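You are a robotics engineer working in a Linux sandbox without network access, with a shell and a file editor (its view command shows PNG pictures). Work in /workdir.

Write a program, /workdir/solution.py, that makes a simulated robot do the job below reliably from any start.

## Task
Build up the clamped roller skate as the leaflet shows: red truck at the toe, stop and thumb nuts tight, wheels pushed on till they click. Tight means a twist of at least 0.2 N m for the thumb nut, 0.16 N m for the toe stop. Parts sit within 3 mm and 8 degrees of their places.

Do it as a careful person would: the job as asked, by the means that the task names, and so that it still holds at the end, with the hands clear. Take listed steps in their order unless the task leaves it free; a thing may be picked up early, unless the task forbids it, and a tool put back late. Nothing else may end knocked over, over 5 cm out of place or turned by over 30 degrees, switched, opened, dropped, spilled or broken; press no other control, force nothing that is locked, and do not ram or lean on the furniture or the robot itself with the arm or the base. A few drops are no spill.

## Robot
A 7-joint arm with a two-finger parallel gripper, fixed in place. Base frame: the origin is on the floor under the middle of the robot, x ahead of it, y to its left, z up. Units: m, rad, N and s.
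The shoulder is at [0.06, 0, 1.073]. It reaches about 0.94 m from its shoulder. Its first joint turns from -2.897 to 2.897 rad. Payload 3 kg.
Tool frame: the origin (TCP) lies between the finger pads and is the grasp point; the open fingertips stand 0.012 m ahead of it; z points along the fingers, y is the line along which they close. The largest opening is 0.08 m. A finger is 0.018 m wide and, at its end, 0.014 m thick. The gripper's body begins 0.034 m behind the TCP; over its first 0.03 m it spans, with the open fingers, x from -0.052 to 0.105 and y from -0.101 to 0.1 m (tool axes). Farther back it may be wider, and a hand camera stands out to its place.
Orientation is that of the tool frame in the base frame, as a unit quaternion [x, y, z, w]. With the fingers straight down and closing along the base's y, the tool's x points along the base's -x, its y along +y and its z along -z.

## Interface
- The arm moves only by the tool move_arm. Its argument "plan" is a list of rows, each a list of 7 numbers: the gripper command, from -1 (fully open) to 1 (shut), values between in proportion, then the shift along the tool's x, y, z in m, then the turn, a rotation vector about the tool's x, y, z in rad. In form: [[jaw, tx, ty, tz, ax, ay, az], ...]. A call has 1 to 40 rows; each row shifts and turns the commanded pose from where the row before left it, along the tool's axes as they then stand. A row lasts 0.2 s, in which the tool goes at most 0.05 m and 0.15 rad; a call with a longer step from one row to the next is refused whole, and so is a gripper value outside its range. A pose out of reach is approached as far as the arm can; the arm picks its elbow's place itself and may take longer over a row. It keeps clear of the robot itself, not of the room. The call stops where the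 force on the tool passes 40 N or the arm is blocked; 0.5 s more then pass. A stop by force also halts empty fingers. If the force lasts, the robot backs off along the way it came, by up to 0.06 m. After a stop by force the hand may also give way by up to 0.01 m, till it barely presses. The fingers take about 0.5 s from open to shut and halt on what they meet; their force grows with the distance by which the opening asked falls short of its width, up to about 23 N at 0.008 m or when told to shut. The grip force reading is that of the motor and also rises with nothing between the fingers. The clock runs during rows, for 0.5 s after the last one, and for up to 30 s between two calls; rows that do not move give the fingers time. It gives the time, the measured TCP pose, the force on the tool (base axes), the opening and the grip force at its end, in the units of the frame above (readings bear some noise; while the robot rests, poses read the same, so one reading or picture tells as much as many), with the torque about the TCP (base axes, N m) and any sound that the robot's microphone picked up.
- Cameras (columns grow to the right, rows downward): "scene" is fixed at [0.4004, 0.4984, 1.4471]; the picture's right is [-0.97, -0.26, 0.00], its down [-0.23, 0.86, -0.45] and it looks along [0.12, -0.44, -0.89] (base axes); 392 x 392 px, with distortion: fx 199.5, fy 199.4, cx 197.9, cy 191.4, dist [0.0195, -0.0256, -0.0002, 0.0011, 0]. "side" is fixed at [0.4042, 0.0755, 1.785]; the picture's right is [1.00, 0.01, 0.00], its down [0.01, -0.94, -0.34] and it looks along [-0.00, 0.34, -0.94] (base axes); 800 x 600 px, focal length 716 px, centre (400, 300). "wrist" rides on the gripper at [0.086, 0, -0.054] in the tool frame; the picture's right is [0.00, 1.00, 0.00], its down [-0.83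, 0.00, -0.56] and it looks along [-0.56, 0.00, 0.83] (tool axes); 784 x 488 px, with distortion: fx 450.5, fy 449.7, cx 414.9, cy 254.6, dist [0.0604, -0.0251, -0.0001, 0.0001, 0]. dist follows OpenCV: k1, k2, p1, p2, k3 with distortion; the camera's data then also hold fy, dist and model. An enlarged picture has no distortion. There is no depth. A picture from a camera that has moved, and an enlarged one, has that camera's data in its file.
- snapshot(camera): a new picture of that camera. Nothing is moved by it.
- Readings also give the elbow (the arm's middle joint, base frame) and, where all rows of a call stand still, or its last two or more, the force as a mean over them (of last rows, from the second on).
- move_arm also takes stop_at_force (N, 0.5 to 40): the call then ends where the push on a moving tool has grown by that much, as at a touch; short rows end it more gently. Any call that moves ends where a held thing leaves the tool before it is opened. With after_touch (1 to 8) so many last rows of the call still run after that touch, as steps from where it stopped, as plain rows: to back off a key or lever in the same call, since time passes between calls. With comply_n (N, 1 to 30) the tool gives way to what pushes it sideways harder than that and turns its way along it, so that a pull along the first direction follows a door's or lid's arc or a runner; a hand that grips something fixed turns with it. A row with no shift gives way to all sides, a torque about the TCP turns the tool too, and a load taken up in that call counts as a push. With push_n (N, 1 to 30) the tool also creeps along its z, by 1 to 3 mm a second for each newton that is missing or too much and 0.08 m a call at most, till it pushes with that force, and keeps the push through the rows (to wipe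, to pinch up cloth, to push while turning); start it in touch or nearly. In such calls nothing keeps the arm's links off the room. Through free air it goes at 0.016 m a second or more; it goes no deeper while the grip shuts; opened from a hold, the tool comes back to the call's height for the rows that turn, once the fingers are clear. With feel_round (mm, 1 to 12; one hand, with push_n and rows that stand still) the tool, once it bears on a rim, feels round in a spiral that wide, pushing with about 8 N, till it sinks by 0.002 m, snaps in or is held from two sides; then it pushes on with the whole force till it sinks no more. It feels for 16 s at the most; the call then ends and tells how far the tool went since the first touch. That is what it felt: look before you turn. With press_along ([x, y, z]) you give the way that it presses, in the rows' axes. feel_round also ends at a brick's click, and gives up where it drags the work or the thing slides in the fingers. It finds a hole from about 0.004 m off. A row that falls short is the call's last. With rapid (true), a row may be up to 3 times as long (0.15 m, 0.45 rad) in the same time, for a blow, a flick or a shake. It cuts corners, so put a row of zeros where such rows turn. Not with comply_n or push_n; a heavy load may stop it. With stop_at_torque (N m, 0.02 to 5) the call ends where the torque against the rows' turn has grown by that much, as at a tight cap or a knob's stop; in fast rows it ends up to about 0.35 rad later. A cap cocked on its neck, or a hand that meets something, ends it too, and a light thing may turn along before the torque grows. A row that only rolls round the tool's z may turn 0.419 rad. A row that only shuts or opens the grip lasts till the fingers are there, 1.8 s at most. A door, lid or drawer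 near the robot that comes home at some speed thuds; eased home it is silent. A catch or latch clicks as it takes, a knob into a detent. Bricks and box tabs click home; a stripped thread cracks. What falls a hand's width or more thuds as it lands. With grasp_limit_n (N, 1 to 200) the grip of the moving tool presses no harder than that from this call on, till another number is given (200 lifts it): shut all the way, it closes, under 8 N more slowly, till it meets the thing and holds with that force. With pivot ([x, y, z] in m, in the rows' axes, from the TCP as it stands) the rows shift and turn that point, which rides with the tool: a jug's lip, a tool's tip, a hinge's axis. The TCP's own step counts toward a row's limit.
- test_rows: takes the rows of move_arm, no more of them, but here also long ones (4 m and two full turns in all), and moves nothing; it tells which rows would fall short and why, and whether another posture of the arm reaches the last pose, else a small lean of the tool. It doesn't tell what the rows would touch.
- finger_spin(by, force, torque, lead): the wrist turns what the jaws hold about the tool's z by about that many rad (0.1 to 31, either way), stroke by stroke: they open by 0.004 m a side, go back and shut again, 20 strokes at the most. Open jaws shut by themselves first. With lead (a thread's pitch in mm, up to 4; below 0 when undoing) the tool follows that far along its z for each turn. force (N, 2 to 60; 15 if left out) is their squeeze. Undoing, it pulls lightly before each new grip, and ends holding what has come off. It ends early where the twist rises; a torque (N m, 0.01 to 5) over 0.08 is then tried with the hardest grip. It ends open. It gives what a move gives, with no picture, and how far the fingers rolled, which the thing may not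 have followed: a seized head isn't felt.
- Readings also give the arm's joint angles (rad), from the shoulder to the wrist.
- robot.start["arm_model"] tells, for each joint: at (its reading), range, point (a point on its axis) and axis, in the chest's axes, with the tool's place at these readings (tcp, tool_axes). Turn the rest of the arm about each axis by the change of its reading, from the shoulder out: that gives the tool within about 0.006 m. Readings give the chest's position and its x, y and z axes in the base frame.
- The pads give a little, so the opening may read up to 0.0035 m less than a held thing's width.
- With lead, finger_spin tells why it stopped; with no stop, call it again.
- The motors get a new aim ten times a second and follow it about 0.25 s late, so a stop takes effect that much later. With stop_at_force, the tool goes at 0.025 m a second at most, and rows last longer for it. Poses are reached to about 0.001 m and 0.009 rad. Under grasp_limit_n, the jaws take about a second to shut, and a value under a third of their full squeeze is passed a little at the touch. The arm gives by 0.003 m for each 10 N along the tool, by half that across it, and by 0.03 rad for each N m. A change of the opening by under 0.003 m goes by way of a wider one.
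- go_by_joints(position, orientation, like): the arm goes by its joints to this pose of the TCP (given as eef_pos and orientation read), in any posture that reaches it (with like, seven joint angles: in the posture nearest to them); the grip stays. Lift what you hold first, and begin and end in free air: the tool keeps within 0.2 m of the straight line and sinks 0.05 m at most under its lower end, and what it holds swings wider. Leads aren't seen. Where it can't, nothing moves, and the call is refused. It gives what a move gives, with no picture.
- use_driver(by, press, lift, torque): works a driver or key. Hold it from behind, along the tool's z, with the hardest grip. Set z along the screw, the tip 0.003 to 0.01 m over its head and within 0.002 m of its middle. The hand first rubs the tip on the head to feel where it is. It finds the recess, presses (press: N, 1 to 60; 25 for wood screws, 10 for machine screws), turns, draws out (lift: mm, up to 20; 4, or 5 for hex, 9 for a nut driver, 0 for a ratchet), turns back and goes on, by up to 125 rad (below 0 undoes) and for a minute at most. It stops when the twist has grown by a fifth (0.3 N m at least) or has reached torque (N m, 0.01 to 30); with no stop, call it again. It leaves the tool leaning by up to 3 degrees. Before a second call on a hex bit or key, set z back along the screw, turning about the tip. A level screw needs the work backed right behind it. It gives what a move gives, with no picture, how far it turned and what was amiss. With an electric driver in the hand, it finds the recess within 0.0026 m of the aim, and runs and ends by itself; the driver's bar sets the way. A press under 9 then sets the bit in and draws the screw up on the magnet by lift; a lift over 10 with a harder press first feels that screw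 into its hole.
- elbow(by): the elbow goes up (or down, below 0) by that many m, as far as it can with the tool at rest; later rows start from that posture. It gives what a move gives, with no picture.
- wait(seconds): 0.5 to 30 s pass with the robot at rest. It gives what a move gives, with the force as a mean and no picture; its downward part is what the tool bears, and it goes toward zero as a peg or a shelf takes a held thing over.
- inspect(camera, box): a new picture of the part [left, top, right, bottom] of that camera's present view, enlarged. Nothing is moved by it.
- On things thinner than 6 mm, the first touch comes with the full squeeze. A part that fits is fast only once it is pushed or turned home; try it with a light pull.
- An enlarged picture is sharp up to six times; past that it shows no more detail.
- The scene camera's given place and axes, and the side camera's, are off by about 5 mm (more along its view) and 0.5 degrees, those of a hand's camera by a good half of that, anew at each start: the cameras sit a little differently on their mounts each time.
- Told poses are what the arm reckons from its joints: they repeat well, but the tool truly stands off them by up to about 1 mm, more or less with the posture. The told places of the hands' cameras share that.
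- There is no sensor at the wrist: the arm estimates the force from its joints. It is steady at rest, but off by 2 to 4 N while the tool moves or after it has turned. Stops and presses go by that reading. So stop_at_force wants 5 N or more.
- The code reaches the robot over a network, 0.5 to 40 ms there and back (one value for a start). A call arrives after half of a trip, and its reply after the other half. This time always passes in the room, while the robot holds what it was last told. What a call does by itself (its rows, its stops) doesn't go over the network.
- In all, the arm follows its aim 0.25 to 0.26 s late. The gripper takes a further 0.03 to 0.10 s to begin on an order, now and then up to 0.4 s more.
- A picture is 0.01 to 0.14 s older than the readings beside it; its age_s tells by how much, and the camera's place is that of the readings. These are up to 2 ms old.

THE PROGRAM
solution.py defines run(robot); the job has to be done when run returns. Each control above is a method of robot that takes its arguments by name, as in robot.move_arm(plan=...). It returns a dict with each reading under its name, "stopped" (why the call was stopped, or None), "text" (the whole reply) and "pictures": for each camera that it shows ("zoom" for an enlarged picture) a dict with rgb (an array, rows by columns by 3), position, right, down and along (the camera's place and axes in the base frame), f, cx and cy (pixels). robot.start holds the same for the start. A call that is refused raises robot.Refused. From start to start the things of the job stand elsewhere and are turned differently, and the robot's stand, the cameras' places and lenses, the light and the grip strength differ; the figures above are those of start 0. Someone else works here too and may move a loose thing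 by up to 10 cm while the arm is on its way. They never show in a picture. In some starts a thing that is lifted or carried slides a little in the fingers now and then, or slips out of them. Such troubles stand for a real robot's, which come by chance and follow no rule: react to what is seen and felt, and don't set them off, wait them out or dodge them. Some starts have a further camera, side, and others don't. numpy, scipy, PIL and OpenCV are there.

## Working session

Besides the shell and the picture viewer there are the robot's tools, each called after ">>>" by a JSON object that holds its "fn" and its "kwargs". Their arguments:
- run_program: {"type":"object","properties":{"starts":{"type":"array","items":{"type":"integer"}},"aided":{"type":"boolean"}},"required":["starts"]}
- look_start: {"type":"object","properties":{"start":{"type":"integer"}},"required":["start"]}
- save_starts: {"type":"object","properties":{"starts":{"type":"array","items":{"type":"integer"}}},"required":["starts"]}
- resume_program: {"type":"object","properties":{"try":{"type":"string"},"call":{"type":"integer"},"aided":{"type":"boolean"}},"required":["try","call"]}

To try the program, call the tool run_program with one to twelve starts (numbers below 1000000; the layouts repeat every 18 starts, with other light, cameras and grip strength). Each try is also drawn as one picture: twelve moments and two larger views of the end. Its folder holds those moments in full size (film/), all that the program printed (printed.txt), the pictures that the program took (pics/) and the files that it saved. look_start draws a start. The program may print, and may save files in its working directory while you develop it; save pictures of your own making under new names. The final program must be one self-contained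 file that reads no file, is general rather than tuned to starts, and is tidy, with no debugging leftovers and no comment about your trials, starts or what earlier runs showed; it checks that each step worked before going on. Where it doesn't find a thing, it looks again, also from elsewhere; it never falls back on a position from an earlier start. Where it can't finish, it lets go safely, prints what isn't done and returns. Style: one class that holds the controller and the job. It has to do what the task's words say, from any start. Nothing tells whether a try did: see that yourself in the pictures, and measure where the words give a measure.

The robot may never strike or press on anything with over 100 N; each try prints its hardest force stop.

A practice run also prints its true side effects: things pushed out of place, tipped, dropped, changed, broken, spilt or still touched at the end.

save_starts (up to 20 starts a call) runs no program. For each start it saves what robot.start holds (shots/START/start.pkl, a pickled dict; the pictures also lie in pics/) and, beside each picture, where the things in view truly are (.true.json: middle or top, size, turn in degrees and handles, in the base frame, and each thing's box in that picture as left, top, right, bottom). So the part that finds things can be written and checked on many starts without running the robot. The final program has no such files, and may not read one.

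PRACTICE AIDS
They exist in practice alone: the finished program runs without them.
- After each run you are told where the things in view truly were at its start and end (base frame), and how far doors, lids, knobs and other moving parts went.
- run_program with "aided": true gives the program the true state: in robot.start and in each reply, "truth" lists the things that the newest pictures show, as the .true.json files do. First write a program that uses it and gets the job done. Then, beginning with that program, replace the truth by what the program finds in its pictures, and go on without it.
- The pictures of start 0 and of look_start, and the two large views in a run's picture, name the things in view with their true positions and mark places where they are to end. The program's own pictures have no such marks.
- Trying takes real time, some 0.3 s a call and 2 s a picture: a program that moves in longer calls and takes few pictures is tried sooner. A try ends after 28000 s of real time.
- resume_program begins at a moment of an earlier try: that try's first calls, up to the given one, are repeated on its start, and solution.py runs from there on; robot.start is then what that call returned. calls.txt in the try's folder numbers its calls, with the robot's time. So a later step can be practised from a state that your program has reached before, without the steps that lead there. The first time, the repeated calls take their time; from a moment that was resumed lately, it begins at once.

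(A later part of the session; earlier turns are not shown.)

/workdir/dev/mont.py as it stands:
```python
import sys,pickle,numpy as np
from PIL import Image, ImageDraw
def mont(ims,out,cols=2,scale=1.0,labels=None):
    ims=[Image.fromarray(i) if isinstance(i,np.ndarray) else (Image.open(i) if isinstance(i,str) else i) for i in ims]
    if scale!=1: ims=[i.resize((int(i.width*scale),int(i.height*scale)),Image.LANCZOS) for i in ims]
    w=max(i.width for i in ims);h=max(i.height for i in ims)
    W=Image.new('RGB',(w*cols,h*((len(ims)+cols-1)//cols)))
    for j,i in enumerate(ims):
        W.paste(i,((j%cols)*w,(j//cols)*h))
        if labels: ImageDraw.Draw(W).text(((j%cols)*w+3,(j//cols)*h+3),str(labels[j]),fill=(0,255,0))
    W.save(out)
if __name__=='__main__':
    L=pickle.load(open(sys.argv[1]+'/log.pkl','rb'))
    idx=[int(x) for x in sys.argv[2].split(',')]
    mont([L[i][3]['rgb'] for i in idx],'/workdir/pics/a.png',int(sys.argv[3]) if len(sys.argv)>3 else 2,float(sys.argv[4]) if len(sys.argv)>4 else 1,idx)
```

```bash
cd /workdir && cat dev/wrap.py; cat dev/h.py; cat src/5*.py
```

```text
# ---- dev wrapper
import pickle, os, time, json
cv2.setNumThreads(1); np.set_printoptions(suppress=True,linewidth=200,precision=1)
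OPT=json.load(open('/workdir/dev/opt.json'))
def _draw(v,shape,T,img):
    sh=Record(**{**vars(shape),'grain':.0012}); P,_=contour(sh,apply(inv(T),v.T[:3,3]))
    for u in project(v,apply(T,P)):
        if abs(u).max()<5000: cv2.circle(img,(int(u[0]*16),int(u[1]*16)),20,(0,255,0),-1,cv2.LINE_AA,4)
    return img
class Count:
    def __init__(s,r): s.r=r; s.n=0; s.start=r.start; s.Refused=r.Refused; s.t=0
    def __getattr__(s,k):
        def f(**a):
            try: r=getattr(s.r,k)(**a)
            except s.Refused as e: LOG.write(f'    refused after #{s.n} {k} {str(e)[:60]}\n'); raise
            s.n+=1; s.t=r.get('time_s',s.t)
            if r.get('stopped') or r.get('heard'): LOG.write(f"    #{s.n} {k} {(r.get('stopped') or '').replace('stopped in ','').replace('the force on the tool','F').replace('changed by as much as was asked','grew').split(';')[0][:50]} {r.get('heard') or ''}\n")
            return r
        return f
LOG=open('log.txt','w',buffering=1)
SH={id(v):k for k,v in list(globals().items()) if isinstance(v,Record) and hasattr(v,'pieces')}
class P_(pickle.Pickler):
    def persistent_id(s,o):
        if isinstance(o,Record):
            if id(o) in SH: return SH[id(o)]
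            for k,v in KINDS.items():
                if v is o: return 'K'+k
class U_(pickle.Unpickler):
    def persistent_load(s,k): return KINDS[k[1:]] if k[1:] in KINDS else globals()[k]
def sk_(s,p): return (apply(inv(s.skate),p)*1000).round().astype(int).tolist()
class Dev(SkateBuilder):
    k=0; nd=0
    def log(s,tag,*a):
        if tag=='!!': LOG.write(f"!! #{s.robot.n} {str(a[0])[:70]}\n")
        elif a and isinstance(a[0],(list,Record)):
            V,shape,fit,D=a; V=V if isinstance(V,list) else [V]; s.k+=1
            im=np.hstack([cv2.resize(_draw(v,shape,fit.T,v.rgb.copy()),(588,366),interpolation=cv2.INTER_AREA) for v in V])
            cv2.imwrite(f'{s.k:03d}_{tag}.jpg',im[...,::-1])
            P_(open(f'{s.k:03d}_{tag}.pkl','wb')).dump(dict(V=[Record(**{**vars(v),'blurs':{},'rgb':cv2.imencode('.jpg',v.rgb,[1,95])[1]}) for v in V],shape=shape,T=fit.T,D=D,screens=s.screens(),S=s.skate,gains=s.gains))
            r=rotvec_of(D)/DEG
            LOG.write(f"  {s.k:03d} {tag} {SH[id(shape)]} s{fit.score:.2f} c{getattr(fit,'colour',0):.2f} d{(apply(D,shape.centre*(tag=='locate'))-shape.centre*(tag=='locate'))*1000} r{r if tag!='locate' else round(angle(D[:3,2],Z)/DEG)}\n")
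        else: LOG.write(f"  {tag} "+' '.join(f'{x*1000:.1f}' if isinstance(x,float) else str(x).replace('\n',' | ')[:OPT.get('text',400)] for x in a)+'\n')
    def survey(s):
        n=s.robot.n; super().survey(); LOG.write(f"  survey {len(s.loose)}+{len(s.fitted())} in {s.robot.n-n} calls; low: "+' '.join(f"{p.kind.name[:4]}{(apply(inv(s.skate),middle_of(p))*1000).round().astype(int).tolist()}{p.score:.2f}" for p in s.loose if p.score<p.kind.sure+.03)+'\n')
    def pick(s,m):
        LOG.write(f"  pick {m.part.kind.name} at {(apply(inv(s.skate),middle_of(m.part))*1000).round()} t{angle(m.part.T[:3,2],Z)/DEG:.0f} {f'park{angle(m.put.goal[:3,2],Z)/DEG:.0f} {m.make.__name__[5:]} ' if m.seat.host is None else ''}c{m.cost:.1f} lean {angle(m.T[:3,2],-Z)/DEG:.0f}/{angle(m.put.T[:3,2],-Z)/DEG:.0f} {m.values.round().astype(int).tolist()}\n")
        super().pick(m); LOG.write(f"  gap {s.gap*1000:.1f} of {m.grip.width*1000:.1f}\n")
        r=vars(s).setdefault('rng',np.random.default_rng(int(s.skate[0,3]*1e7)))
        if r.random()<OPT.get('drops',0) and s.nd<1:
            s.nd+=1
            if r.random()<.4 and len(m.route)==2: s.way_back=[s.tool]; s.follow(pose(Z*r.uniform(.05,.09))@m.T); how='low'
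            else: s.follow(pose((m.put.route[0]-s.tool)[:3,3]*[1,1,0]*r.uniform(0,.6))@s.tool); how='high'
            at=sk_(s,apply(s.tool@m.grip.held,m.part.kind.shape.centre)); s.open_to(s.gap+.004); s.held=None
            LOG.write(f"  DROP {how} {m.part.kind.name} from {at}\n"); raise RuntimeError('test drop')
    def install(s,step,again):
        k=[x is step for x in s.steps].index(True)
        if k<getattr(s,'skip',0): return
        LOG.write(f"== {k} {step.name} call {s.robot.n} t={s.robot.t:.0f} cpu={time.process_time():.0f}\n")
        if not s.held: P_(open(f'state{s.robot.n}.pkl','wb')).dump({a:v for a,v in vars(s).items() if a not in('robot','reply','first_views','prepare')}|{'skip':k,'again':again})
        if k==0 and not again: P_(open('first.pkl','wb')).dump([Record(**{**vars(v),'blurs':{}}) for v in s.first_views])
        if not again: s.nd=0
        if OPT.get('stop')==k: raise SystemExit
        again=again or vars(s).pop('again',False)
        if not again and str(k) in OPT.get('mess',{}):
            sp=s.seat_of(step).poses[0][:3,3]; part=min(of_kind(s.loose,step.kind),key=lambda p:length(middle_of(p)-sp)); sh=part.kind.shape
            for tilt in OPT['mess'][str(k)]:
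                s.locate(part); ends=tilt<0; A=turned(Y*abs(tilt)*DEG); A=pose(-apply(A,sh.centre)*[1,1,0]-Z*apply(A,sh.corners)[:,2].min())@A
                pl=[apply(b,p) for b in s.boards for p in block([-42],(-40,0,40),[0])]
                seat=Record(poses=[T@B for p in pl for T in spins(pose(p+Z*MM),12) for B in spins(A,2)],off=Z,entry=.01,drop=.008,host=None)
                m=s.plan(part,[seat],grips=[g for g in first_grips(part.kind,seat) if g[0] is grip_on_ends] if ends else None)
                LOG.write(f"  MESS {tilt} {bool(m)} now t{angle(part.T[:3,2],Z)/DEG:.0f}\n")
                if m: s.pick(m); s.park(m)
            LOG.write("  MESS done\n")
        return super().install(step,again)
def run(robot):
    R=Count(robot)
    if OPT.get('resume'):
        d,n=OPT['resume']; J=Dev.__new__(Dev); vars(J).update(U_(open(f'/workdir/runs/{d}/state{n}.pkl','rb')).load()); J.robot=R; R.n=n; vars(J).setdefault('doubts',[])
        J.first_views=U_(open(f'/workdir/runs/{d}/first.pkl','rb')).load(); J.note(robot.start); J.prepare=lambda again:None
    else: J=Dev(R)
    try: J.build()
    except SystemExit: pass
    LOG.write(f"end call {R.n} t={R.t:.0f} cpu={time.process_time():.0f}\n")
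import os; os.environ['OMP_NUM_THREADS']='1'; os.environ['OPENBLAS_NUM_THREADS']='1'
import sys,pickle,glob,time; sys.path.insert(0,'/workdir/dev')
from mont import mont
for f in sorted(glob.glob('/workdir/src/[1-9]*.py')): exec(compile(open(f).read(),f,'exec'))
cv2.setNumThreads(1); np.set_printoptions(suppress=True,linewidth=200,precision=3)
def draw(v,shape,T,step=0.001,col=(0,255,0),img=None,r=10):
    img=v.rgb.copy() if img is None else img
    sh=Record(**{**vars(shape),'grain':step}); P,_=contour(sh,apply(inv(T),v.T[:3,3]))
    for u in project(v,apply(T,P)):
        if abs(u).max()<5000: cv2.circle(img,(int(u[0]*16),int(u[1]*16)),r,col,-1,cv2.LINE_AA,4)
    return img
RUNS=['runs/010_start0']+[f'runs/011_start{1800+k}' for k in range(1,10)]+[f'runs/012_start{1800+k}' for k in range(10,18)]
def load(k,tags=None):
    d='/workdir/'+(RUNS[k] if isinstance(k,int) else k); L=pickle.load(open(d+'/log.pkl','rb')); S,c,M,things=pickle.load(open(d+'/cal.pkl','rb')); V=[]
    for tag,tool,gap,p,tr in L:
        if tags and (tag if isinstance(tag,str) else 'part') not in tags: continue
        p=dict(p); p['rgb']=cv2.imdecode(p['rgb'],1); v=make_view(p,c,tool,gap); v.tag=tag; V.append(v)
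    return Record(S=S,c=c,M=M,things=things,V=V)
def ortho(V,F,xs,ys,cell):
    g=np.stack(np.meshgrid(np.arange(*xs,cell),np.arange(*ys,cell)[::-1],[0.]),-1)[:,:,0]*MM; P=apply(F,g); out=[]
    for v in V:
        uv=project(v,P); im=sample(v.rgb,uv).astype(np.float32); im[~inside(v,uv)|(uv[...,1]>385)&(abs(uv[...,0]-415)>170)]=np.nan; out.append(im)
    return out
def get_arm(n=0): return make_arm(pickle.load(open(f'/workdir/shots/{n}/start.pkl','rb')))
class U_(pickle.Unpickler):
    def persistent_load(s,k): return KINDS[k[1:]] if k[1:] in KINDS else globals()[k]
def rec(path):
    r=Record(**U_(open(glob.glob('/workdir/runs/'+path+'*.pkl')[0],'rb')).load())
    for v in r.V: v.rgb=cv2.imdecode(v.rgb,1)
    r.kind=next((k for k in KINDS.values() if k.shape is r.shape),None); r.floor=r.S[2,3]+TABLE*MM
    r.scr=[s for s in r.screens if not (s[0] is r.shape and length(apply(s[1],r.shape.centre)-apply(r.T,r.shape.centre))<.015)]
    return r
def state(run,n):
    J=SkateBuilder.__new__(SkateBuilder); vars(J).update(U_(open(f'/workdir/runs/{run}/state{n}.pkl','rb')).load()); return J
def nearest(J,T,hand,but):
    out=[]
    for sh,P in [*J.flat,*J.screens(but)]:
        room=make_room([(sh,P)]); g=arm_gaps(J.arm,room,T,hand)
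        if g.min()<.0099: out.append((next(k for k,v in globals().items() if v is sh and k.isupper()),(g*1000).round(1).tolist()))
    return out

# -------------------------------------------------------------------------------- grips and routes

# How far the pieces of the wrist, the hand and its two fingers must keep from things, and had better keep.
NEEDED = np.array([1.5] * 9 + [0, 0.7] * 2) * MM
WANTED = np.array([10] * 9 + [4, 6] * 2) * MM
TRAVEL = 140 * MM
HOVER = 11 * MM * Z
BACK_OFF = pose(-Z * 15 * MM)


def make_solid(corners):
    """Convex pieces, given by their corners, in the form that clearances takes."""
    planes = [np.unique(ConvexHull(points).equations.round(5), axis=0) for points in corners]
    return Record(planes=np.float32(np.vstack(planes)), faces=np.cumsum([0] + [len(p) for p in planes[:-1]]),
                  corners=np.vstack(corners), pieces=np.cumsum([0] + [len(c) for c in corners[:-1]]))


def solid_of(shape):
    return make_solid([piece.corners for piece in shape.pieces])


@lru_cache(None)
def hand_solid(narrow, wide):
    """The room that the hand takes while its fingers go between two openings, in whole mm."""
    finger = [np.vstack([piece.corners + Y * gap / 2 * MM for gap in (narrow, wide)]) for piece in FINGER.pieces]
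    return make_solid([piece.corners for piece in HAND.pieces] + finger + [corners * [1, -1, 1] for corners in finger])


def hand_between(narrow, wide):
    return hand_solid(round(narrow / MM), round(wide / MM))


def make_room(things, floor=-1.0, travel=0.0, places=()):
    """The skins of the things from the lowest point up, with the heights of the bench and of travel.
    Away from the places where the hand works, they are thinned out."""
    points = np.vstack([apply(T, shape.skin) for shape, T in things]).astype(np.float32)
    keep = np.random.default_rng(0).random(len(points)) < (0.2 if len(places) else 1)
    for place in places:
        keep |= length(points - np.float32(place)) < 0.14
    points = points[keep & (points[:, 2] > floor + MM)]
    return Record(points=points[np.argsort(points[:, 2])].T.copy(), floor=floor, travel=travel)


def clearances(room, T, solid):
    """How far each piece of the solid, standing at T, is from the room's things, up to 10 mm."""
    low = np.minimum.reduceat(solid.corners @ T[2, :3] + T[2, 3], solid.pieces)
    points = room.points[:, np.searchsorted(room.points[2], np.float32(low.min() - 10 * MM)):]
    points = np.float32(T[:3, :3].T) @ (points - np.float32(T[:3, 3:]))
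    near = (points > np.float32(solid.corners.min(0)[:, None] - 0.01)) & (points < np.float32(solid.corners.max(0)[:, None] + 0.01))
    outside = solid.planes[:, :3] @ points[:, near[0] & near[1] & near[2]] + solid.planes[:, 3:]
    gaps = [part.max(0).min(initial=10 * MM) for part in np.split(outside, solid.faces[1:])]
    return np.minimum(gaps, low - room.floor)


def arm_gaps(arm, room, T, hand, wrist=make_solid(WRIST)):
    """The clearances of the wrist and of the hand with the tool at T."""
    return np.r_[clearances(room, wrist_pose(arm, T), wrist), clearances(room, T, hand)]


def crowding(gaps):
    """What it costs to have the hand that near to things."""
    return (1 - gaps.clip(0) / WANTED).clip(0) ** 3 @ (WANTED / (4 * MM)) + ((NEEDED - gaps).clip(0) / MM).max()


def between(A, B, step):
    n = int(length(B[:3, 3] - A[:3, 3]) / step) + 1
    return [pose((B[:3, 3] - A[:3, 3]) * k / n) @ A for k in range(1, n + 1)]


def raised(room, T, shape=None, held=None):
    """The pose T, lifted till the hand and the held shape are at the height of travel."""
    low = apply(T, hand_between(0, 0.08).corners)[:, 2].min()
    if shape is not None:
        low = min(low, apply(T @ held, shape.corners)[:, 2].min())
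    return pose(Z * max(0, room.travel - low)) @ T


def reachable(arm, room, route):
    """Whether the arm reaches all poses of the route in one posture, with its forearm clear."""
    q = None
    for T in route[::-1]:
        q = posture_for(arm, T, q)
        if q is None:
            return False
        elbow, wrist = forward(arm, q)[2][3:5]
        centre = wrist + (elbow - wrist) / 4
        if (length(room.points[:, np.searchsorted(room.points[2], centre[2] - 0.07):].T - centre) < 0.07).any():
            return False
    return True


def cheapest(options, *stages, bound=np.inf):
    """About the cheapest of the options that passes all stages, or None. An option is a record with
    its least cost. A stage is a function that works out more of the option and gives its new cost,
    paired with how many options it may be spent on."""
    heap = sorted((option.cost, k, 0, option) for k, option in enumerate(options) if option.cost < bound)
    left = [count for _, count in stages]
    while heap:
        _, k, stage, option = heapq.heappop(heap)
        if stage == len(stages):
            return option
        if all(left[stage:]):
            left[stage] -= 1
            option.cost = stages[stage][0](option)
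            if option.cost < bound:
                heapq.heappush(heap, (0.8 * option.cost - 0.15 * (stage + 1), k, stage + 1, option))
    return None


def lean_cost(lean):
    return (lean / (45 * DEG)) ** 2


def awkwardness(arm, T, before):
    """What it costs to lean the hand as in T, to reach that far, and to turn there from the pose before."""
    return lean_cost(math.acos(min(1, max(-1, -T[2, 2])))) + 0.08 * (1 - T[:3, 0] @ before[:3, 0]) + stretch_cost(arm, T)


PAD = pose(Z * 3.25 * MM)
# The parts of a truck that the fingers must keep off in each of the grips on it.
NECK = [block((21.8, 32.7), (-15, 15), (0, 14))]
BESIDE_RING, BESIDE_HANGER, BESIDE_PIVOT = (make_room([(make_shape(pieces), np.eye(4))]) for pieces in (
    HANGER + PIVOT, RING + PIVOT + NECK + [lathe([(7, 0), (7, 35)], n=12)], RING + NECK + [hanger([(10, -30), (10, 30)])]))


def grip_across(kind, spin, pitch, lift, side):
    """A grip across a part's axis (degrees and mm). held is the part's pose in the tool's frame."""
    held = PAD @ turned(Y * (pitch + 180) * DEG) @ pose([side * MM, 0, -kind.band.mean() - lift * MM], Z * spin * DEG)
    line = held[:3, 3] - PAD[:3, 3] + np.linspace(*kind.band, 49)[:, None] * held[:3, 2]
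    size, margin = kind.band[1] - kind.band[0], 8.75 * MM - np.maximum(abs(line[:, 0]), abs(line[:, 2]))
    share = ramp(margin, 0, MM).mean() * size / min(size, 14 * MM)
    cost = 2 * max(0, 1 - share) ** 2 + 40 * max(0, 0.33 - share) + (abs(lift) + 5 * abs(side)) / 50
    return Record(held=held, width=kind.width, beside=BESIDE_RING if kind.shape is TRUCK else None,
                  cost=cost + min(abs(pitch), 30) / 100 + 2.5 * (kind.shape is TRUCK))


def grip_on_ends(kind, side, spin, x, z):
    """A grip on the two ends of a round part (degrees and mm)."""
    width = np.ptp(kind.shape.corners[:, 2])
    held = PAD @ pose(np.array([x, 0, z]) * MM, X * side * DEG) @ pose(-Z * width / 2, Z * spin * DEG)
    return Record(held=held, width=width, beside=None, cost=1.5 + (math.hypot(x, z) / 6) ** 4)


def grip_on_hanger(kind, end, pitch, depth, along, roll):
    """A grip on a truck's hanger (degrees and mm)."""
    held = (pose(Z * depth * MM, Y * pitch * DEG) @ turned(X * (roll + 180) * DEG) @ turned(Z * end * DEG)
            @ pose(np.array([-27, -along, -18]) * MM))
    width = np.interp(abs(along) - 8, (0, 20, 40, 40.1), (16.3, 15.6, 12.3, 8)) * MM
    cost = abs(along) / 15 - 1 + abs(pitch) / 40 + ((depth - 4) / 4) ** 4 + max(0, abs(pitch) - 25, abs(along) - 54)
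    return Record(held=held, width=width, beside=BESIDE_HANGER, cost=cost - 0.1 * np.sign(apply(held, kind.shape.centre)[0]))


def grip_on_pivot(kind, spin, pitch, x, z):
    """A grip on the block over a truck's stem (degrees and mm)."""
    held = turned(Y * pitch * DEG) @ turned(Z * spin * DEG) @ pose(np.array([-x, 0, -z]) * MM)
    share = ramp(abs(apply(held, block(range(32, 45, 2), [0], range(8)))).max(1), 8.75 * MM, 7.75 * MM).mean()
    return Record(held=PAD @ held, width=17.5 * MM, beside=BESIDE_PIVOT, cost=2 + 8 * (1 - share) ** 2 + 40 * max(0, 0.5 - share))


def first_grips(kind, seat):
    """Grips to start a search from: a function, its arguments, and the steps in which they may change."""
    truck = kind.shape is TRUCK
    grips = [(grip_across, values, (0 if truck else 8, 8, 2, 2))
             for values in product(range(0, 360, 180 if truck else 15), range(-180, 180, 15), (0, 6), [0])]
    if truck:
        grips += [(grip_on_hanger, values, (0, 8, 1, 4, 6))
                  for values in product((90, -90), (-20, 0, 20), [5], (-28, -18, 18, 28), range(-180, 180, 12))]
        grips += [(grip_on_pivot, values, (0, 6, 2, 2)) for values in product((0, 180), range(-180, 180, 10), [43], [0])]
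    elif seat.host is None:
        grips += [(grip_on_ends, values, (0, 6, 2, 2)) for values in product((90, -90), range(0, 360, 10), [0], [4])]
    return grips


def least_lean(shape, seat, grip):
    """The least cost of the hand's lean, and of its dip below a part that is laid down, when it has that grip."""
    up, axis = grip.held[:3, :3] @ seat.poses[0][2, :3], grip.held[:3, 2]
    if shape is not TRUCK:
        up = axis * (up @ axis) + unit(axis * axis[2] - Z + X * 1e-6) * length(seat.poses[0][2, :2])
    if seat.host:
        return lean_cost(angle(up, -Z))
    dip = (apply(grip.held, shape.corners) @ up).min() - (hand_between(0, 0.03).corners @ up).min()
    return lean_cost(angle(up, -Z)) + max(0, (dip / MM + 2) / 3 if shape is TRUCK else (dip - seat.drop) / MM + 5)


def way_up(gaps_at, T, top):
    """The corners of a roomy way from T up to the height top, or None. gaps_at gives a pose's clearances."""
    least, cell = np.minimum(gaps_at(T) - 0.5 * MM, 3 * MM), 4 * MM
    heap, seen = [(0, 0, [(0, 0, 0)])], set()
    while heap and len(seen) < 500:
        _, spent, cells = heapq.heappop(heap)
        x, y, z = cells[-1]
        if (x, y, z) in seen:
            continue
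        seen.add((x, y, z))
        gaps = gaps_at(pose((x * cell, y * cell, z * cell)) @ T)
        if (gaps < least).any():
            continue
        if T[2, 3] + z * cell > top:
            bends = np.r_[True, np.diff(cells, 2, axis=0).any(1), True]
            return [pose(corner * cell) @ T for corner in np.array(cells)[bends]]
        spent += (1 - gaps / (7 * MM)).clip(0).max() ** 2
        for i, j, k in [(0, 0, 2)] * int(gaps.min() > 6 * MM) + list(product((-1, 0, 1), repeat=3)):
            cost = spent + 0.1 * math.hypot(i, j, k) + 2 * (z < 2 and (i, j) != (0, 0))
            heapq.heappush(heap, (cost - 0.6 * (z + k), cost, cells + [(x + i, y + j, z + k)]))
    return None


def plan_move(arm, room, part, seat, before, shunned, bound, grips=None):
    """A grip on the part with the routes that pick it up and set it on the seat, or None. The fingers
    pass the part with some play, and in closing they may slide it along the bench to their middle."""
    shape = part.kind.shape
    load, itself = solid_of(shape), make_room([(shape, part.T)])

    def sketch(make, values, steps):
        grip, (play, slide) = make(part.kind, *values[:-2]), values[-2:]
        T, lean = part.T @ inv(grip.held) @ pose(Y * slide * MM), least_lean(shape, seat, grip)
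        gap = grip.width + 2 * (play + abs(slide)) * MM
        cost = (grip.cost + awkwardness(arm, T, before) + lean + abs(slide) * (0.1 + abs(T[2, 1]))
                + 3 * (1 - min(play, 7) / 7) ** 2 + 9 * max(0, 2 - play, play - 8, gap / MM - 80)
                + sum(2 * max(0, 1 - np.linalg.norm((T - other) * [1, 1, 1, 30])) for other in shunned))
        return Record(make=make, values=values, steps=steps, grip=grip, T=T, lean=lean, cost=cost, gap=gap, part=part, seat=seat)

    def gauge(move):
        hand = hand_between(move.grip.width, move.gap)
        move.gaps, move.top = arm_gaps(arm, room, move.T, hand), raised(room, move.T, shape, move.grip.held)
        if move.grip.beside:
            move.gaps[2:] = np.minimum(move.gaps[2:], clearances(move.grip.beside, inv(move.grip.held), hand) + MM)
        move.cost += stretch_cost(arm, move.top)
        move.total = move.cost + crowding(move.gaps) + 2 * ((NEEDED - move.gaps).clip(0) / MM).max()
        return move.cost + 0.4 * crowding(move.gaps)

    def in_reach(move):
        poses = [move.T, move.top] + [seat.poses[0] @ inv(move.grip.held)] * (len(seat.poses) == 1)
        return move.cost if all(posture_for(arm, T) is not None for T in poses) else np.inf

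    def improve(move):
        better, dice = [move], np.random.default_rng(0)
        for k in range(40 if move.total < 1.5 else 200):
            change = dice.normal(0, 1, len(move.steps)) * (dice.random(len(move.steps)) < 0.4) * 0.99 ** k
            other = sketch(move.make, better[-1].values + change * move.steps, move.steps)
            if other.cost < better[-1].total and change.any() and gauge(other) and other.total < better[-1].total:
                better.append(other)
        for best in better[::-1]:
            if (best.gaps > NEEDED - 0.2 * MM).all() and reachable(arm, room, [best.top, best.T]):
                vars(move).update(vars(best))
                return best.total
        return np.inf

    def find_put(move):
        move.put = plan_set(arm, room, shape, move.grip, seat, move.T, bound - move.cost + move.lean)
        return move.cost + move.put.cost - move.lean if move.put else np.inf

    def find_route(move):
        def gaps_at(T):
            return np.r_[arm_gaps(arm, room, T, hand_between(move.grip.width, move.gap)),
                         clearances(itself, T, hand_between(move.gap, move.gap)).min() + 3 * MM,
                         clearances(room, T @ move.grip.held, load).min() + 2 * MM]
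        way = way_up(gaps_at, pose(part.lead) @ move.T, move.top[2, 3])
        if not way or not reachable(arm, room, [way[-1], move.T]):
            return np.inf
        move.route = [move.T] * int(part.lead.any()) + way
        return move.cost

    options = [sketch(make, np.array([*values, 7.0, 0]), np.array([*steps, 2, 7 * (shape is not TRUCK)]))
               for make, values, steps in grips or first_grips(part.kind, seat)]
    return cheapest([move for move in options if move.T[2, 2] < -0.45], (gauge, 800), (in_reach, 200), (improve, 30),
                    (find_put, 30), (find_route, 10), bound=bound)


def plan_set(arm, room, shape, grip, seat, before, bound=np.inf):
    """The route by which the hand brings the held part from the height of travel to the seat."""
    hand, load = hand_between(grip.width, grip.width + 9 * MM), solid_of(shape)

    def find_drop(put):
        if seat.host is None and clearances(room, pose(Z * 10 * MM) @ put.goal, load).min() < 9 * MM:
            return np.inf
        while put.drop <= seat.drop:
            gaps = arm_gaps(arm, room, pose(seat.off * put.drop) @ put.T, hand)
            if (gaps > NEEDED + MM).all():
                return put.cost + crowding(gaps) / 5 + 30 * put.drop
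            put.drop += (NEEDED + 2 * MM - gaps).max()
        return np.inf

    def find_route(put):
        start, end = (pose(seat.off * way) @ put.T for way in (seat.entry + 7 * MM, put.drop))
        put.route = [raised(room, start, shape, grip.held), start, end]
        way = between(end, start, 10 * MM) + between(start, put.route[0], 15 * MM) + [end @ BACK_OFF] * (seat.host is None)
        free = reachable(arm, room, put.route) and all((arm_gaps(arm, room, T, hand) > NEEDED + MM).all() for T in way)
        return put.cost if free else np.inf

    level = grip.held[1] + grip.held[0] * grip.held[1, 2]
    square = turned(Z * math.atan2(-level[0], level[1]) * (shape is not TRUCK))
    poses = [T for T in np.array(seat.poses) @ inv(grip.held @ square) if T[2, 2] < (0.05 if seat.host else -0.3)]
    return cheapest([Record(cost=awkwardness(arm, T, before), T=T, goal=T @ grip.held, drop=0.0) for T in poses],
                    (find_drop, 200), (find_route, 24), bound=bound)


def plan_hook(arm, room, kind, end, side, hole, way):
    """A grip near one end of a truck's hanger, with the truck's pose in which its stem is in the hole.
    The stem can be brought there just above the way, and draw the hole along it."""
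    load, hand, dice = solid_of(TRUCK), hand_between(13 * MM, 16 * MM), np.random.default_rng(0)

    def judge(values, bound=np.inf):
        pitch, along, roll, spin, *tilt = values
        numbers = end, pitch, 5, side * min(along, 37), roll
        goal = pose(hole, np.array([*tilt, 0]) * DEG) @ turned(Z * spin * DEG) @ pose(-STEM_TIP)
        grip = grip_on_hanger(kind, *numbers)
        back = inv(grip.held)
        cost = abs(roll) / 100 + max(0, abs(pitch) - 25, 18 - along, along - 37, math.hypot(*tilt) - 13)
        cost += awkwardness(arm, goal @ back, goal @ back)
        for shift in (0 * way, HOVER, 0.25 * way + HOVER, 0.6 * way, way):
            if cost < bound:
                cost += crowding(arm_gaps(arm, room, pose(shift) @ goal @ back, hand))
                cost += max(0, 4 - clearances(room, pose(shift + Z * 3 * MM) @ goal, load).min() / MM)
        return Record(values=values, grip=grip, grips=[(grip_on_hanger, numbers, [0] * 5)], goal=goal, cost=cost,
                      seat=Record(poses=[pose(way + HOVER) @ goal], off=Z, entry=0, drop=0, host=None))

    hooks = [judge(values, 60) for values in dice.uniform((-25, 33, -50, 0, -9, -9), (25, 37, 50, 360, 9, 9), (500, 6))]
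    for keep, size in zip((24, 12, 6, 3, 2), np.geomspace(1, 0.15, 5)):
        hooks = sorted(hooks, key=lambda hook: hook.cost)[:keep]
        for k in list(range(keep)) * 50:
            change = dice.normal(0, size, 6) * (dice.random(6) < 0.5) * (10, 3, 12, 12, 7, 7)
            hooks[k] = min(hooks[k], judge(hooks[k].values + change, hooks[k].cost), key=lambda hook: hook.cost)
    return min(hooks, key=lambda hook: hook.cost)


def spins(T, count=24):
    return [T @ turned(Z * 2 * np.pi * k / count) for k in range(count)]


def make_seat(T, entry, host, drop=0.0, free=True):
    """A place for a part at T on the host, which it enters along -z over the length entry. It may
    fall the last drop of that way, and is free to be turned round its axis."""
    return Record(poses=spins(T) if free else [T], off=T[:3, 2], entry=entry, drop=drop, host=host)


def resting_seats(arm, room, part, places, next_grips):
    """Seats on which a part can be let go at one of the level places, those that leave it most upright first.
    Where it can, an upright truck leaves room for one of the next grips, and one on its back for righting it."""
    def roomy(T):
        gaps = arm_gaps(arm, room, T, hand_between(0.015, 0.03))
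        return (gaps > NEEDED + MM).all() and reachable(arm, room, [raised(room, T), T])

    def seat(tilt, grips=()):
        A = turned(Y * tilt * DEG)
        A = pose(-apply(A, shape.centre) * [1, 1, 0] - Z * apply(A, shape.corners)[:, 2].min()) @ A
        poses = [T @ spun for place in places for T in spins(pose(place + Z * MM), 12) for spun in spins(A, 1 + (shape is not TRUCK))]
        poses = [T for T in poses if any(roomy(T @ inv(grip.held)) for grip in grips)] or poses
        return Record(poses=poses, off=Z, entry=10 * MM, drop=(6 if shape is TRUCK else 8) * MM, host=None)

    shape = part.kind.shape
    if shape is TRUCK:
        righting = [grip_on_pivot(part.kind, spin, pitch, 43, -1) for spin, pitch in ((180, -80), (0, 63))]
        return [seat(-22, next_grips), seat(-52), seat(12), seat(-154, righting), seat(170)]
    tilts = [0, 25, 45] * (shape is not STOP) + [90, 108, 180]
    return [seat(tilt) for tilt in tilts if tilt == tilts[0] or tilt < angle(part.T[:3, 2], Z) / DEG + 20]


def aimed(mount, point, yaw, slant, far):
    """The tool pose in which the camera sees the point from that far, with the hand slanted."""
    T = hand_down((0, 0, 0), yaw) @ turned(-Y * slant)
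    return pose(point - apply(T @ mount, unit([0, -0.12, 1]) * far)) @ T


def plan_view(arm, room, mount, screens, points, before, earlier):
    """A tool pose at the height of travel that shows the points from another side than the earlier eyes."""
    centre, options = points.mean(0), []
    for yaw, slant in product(np.arange(0, 360, 20) * DEG, np.array([-20, 0, 12, 24]) * DEG):
        T = aimed(mount, centre, yaw, slant, 0.17)
        ray = (T @ mount)[:3, 3] - centre
        T = pose(ray / ray[2] * (raised(room, T) - T)[2, 3]) @ T
        alike = sum(max(0, 1 - angle(ray, eye - centre) / (55 * DEG)) ** 2 for eye in earlier)
        options.append(Record(cost=2 * awkwardness(arm, T, before) + 10 * alike + 0.5 * (slant < 0), T=T, eye=(T @ mount)[:3, 3]))
    return cheapest(
        options, (lambda view: view.cost + 12 * np.any([hides(*s, points, view.eye) for s in screens], 0).mean(), 100),
        (lambda view: np.inf if posture_for(arm, view.T) is None else view.cost, 100))
```

```bash
cd /workdir/runs/037_start10814/pics && python3 - <<'P'
import cv2,numpy as np
def m(names,out,cols=3,w=520):
    ims=[]
    for n in names:
        import glob
        f=glob.glob(f'{n}_*.png')[0]; im=cv2.imread(f); im=cv2.resize(im,(w,int(w*.62)),interpolation=cv2.INTER_AREA); cv2.putText(im,str(n),(5,20),0,.7,(0,255,0),2); ims.append(im)
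    while len(ims)%cols: ims.append(ims[0]*0)
    cv2.imwrite(out,np.vstack([np.hstack(ims[k:k+cols]) for k in range(0,len(ims),cols)]))
m([763,775,777,779,781,813,834,849,851,903,918,920],'/workdir/dev/tmp.png')
P
```

```text
(no output)
```

View /workdir/dev/tmp.png

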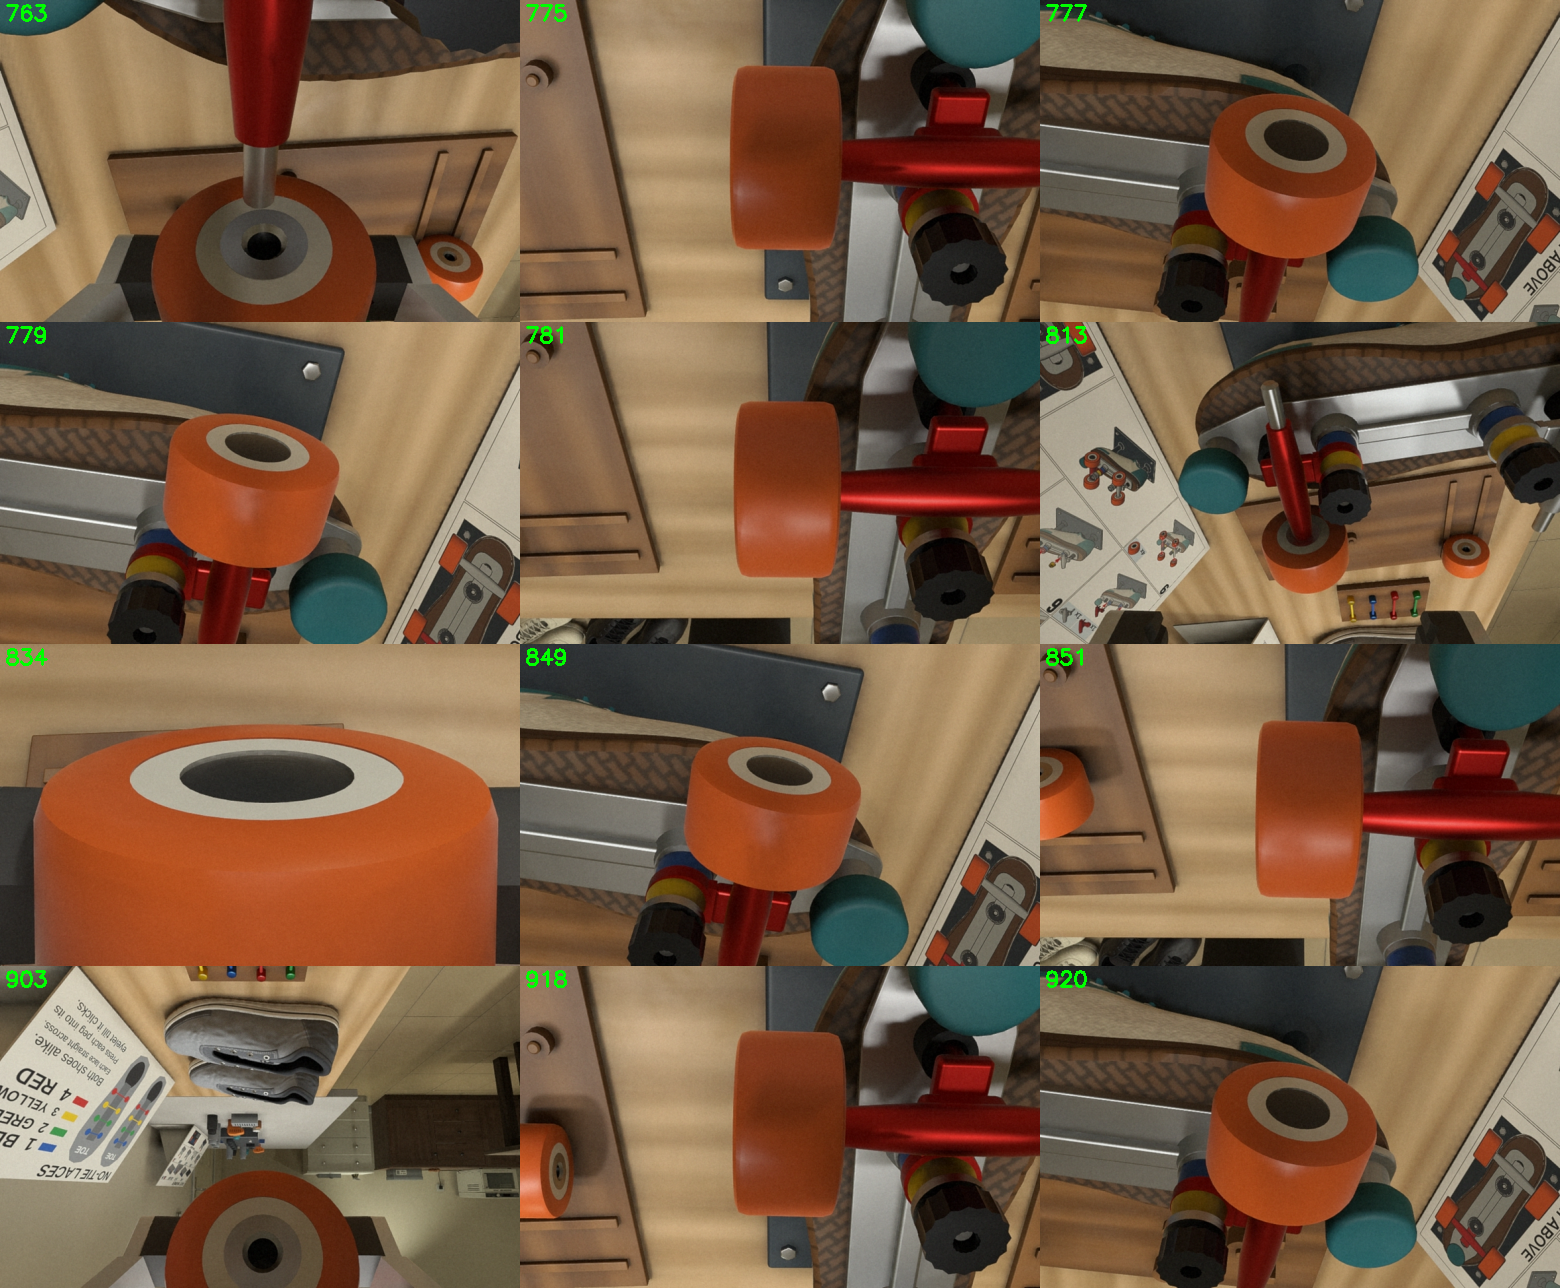

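```bash
cd /workdir && cat src/4*.py | sed -n 1,400p | head -c 28000; ls src
```

```text
# ---------------------------------------------------------------------------------------- the arm

def make_arm(start):
    """The arm's model, with the wrist's place in the tool's frame and its greatest distance from the shoulder."""
    model = start['arm_model']
    chest = frame(start['chest position'], start['chest axes'][2], start['chest axes'][0])
    tool, points = frame(model['tcp'], model['tool_axes'][2], model['tool_axes'][0]), np.array(model['point'])
    return Record(chest=chest, tool=tool, points=points, axes=np.array(model['axis']), at=np.array(model['at']),
                  limits=np.array(model['range']), shoulder=apply(chest, points[0]), wrist=apply(inv(tool), points[4]),
                  span=length(points[[0, 4]] - points[3]).sum())


def forward(arm, q):
    """The tool's pose, its Jacobian and the joints' places at the joint angles q."""
    T, axes, places = arm.chest, [], []
    for axis, point, change in zip(arm.axes, arm.points, q - arm.at):
        axes.append(T[:3, :3] @ axis)
        places.append(apply(T, point))
        link = turned(axis * change)
        link[:3, 3] = point - link[:3, :3] @ point
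        T = T @ link
    T, axes, places = T @ arm.tool, np.array(axes), np.array(places)
    return T, np.vstack([cross(axes, T[:3, 3] - places).T, axes.T]), places


def wrist_pose(arm, T):
    """About where the wrist is when the tool is at T and the elbow is high."""
    x, y, _ = (arm.shoulder + 0.3 * Z - T[:3, 3]) @ T[:3, :3]
    return T @ pose(Z * arm.wrist[2], Z * math.atan2(y, x)) @ pose(X * math.hypot(*arm.wrist[:2]))


def stretch_cost(arm, T):
    """What it costs to reach out as far, or to fold up as tightly, as T needs."""
    far = length(wrist_pose(arm, T)[:3, 3] - arm.shoulder)
    return max(0, 1.25 - (arm.span - far) / (16 * MM)) ** 6 + max(0, (0.31 - far) / (30 * MM)) ** 2


def posture_for(arm, T, seed=None):
    """Joint angles with the elbow high and off the limits that put the tool at T, or None."""
    low, high = arm.limits.T + [[0.06], [-0.06]]
    high[1], low[3] = 1.45, 0.62
    q = seed
    if seed is None:
        toward = T[:3, 3] - 0.2 * T[:3, 2] - arm.shoulder
        swing, middle = np.arctan2(toward[1], toward[0]), arm.limits[6].mean()
        roll = swing - np.arctan2(T[0, 1] + T[1, 0], T[0, 0] - T[1, 1]) + np.pi
        q = np.array([swing, 0.3, 0, 1.9, 0, 1, (roll - middle + np.pi) % (2 * np.pi) - np.pi + middle])
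    q, free = np.clip(q, low, high), np.array([1, 1, 0.05, 1, 1, 1, 1])
    for _ in range(30):
        now, J, _ = forward(arm, q)
        miss = np.r_[T[:3, 3] - now[:3, 3], rotvec_of(T @ inv(now))]
        if abs(miss).max() < 1e-3:
            return q if abs(q[2]) < 1.1 else None
        weight = free
        for _ in range(2):
            step = weight * (J.T @ np.linalg.solve((J * weight) @ J.T + 1e-4 * np.eye(6), miss))
            weight = free * ~(((q <= low) & (step < 0)) | ((q >= high) & (step > 0)))
        q = np.clip(q + step / max(1, abs(step).max() / 0.4), low, high)
    return None


1_geometry.py
2_models.py
3_vision.py
4_arm.py
5_plan.py
6_job.py
```

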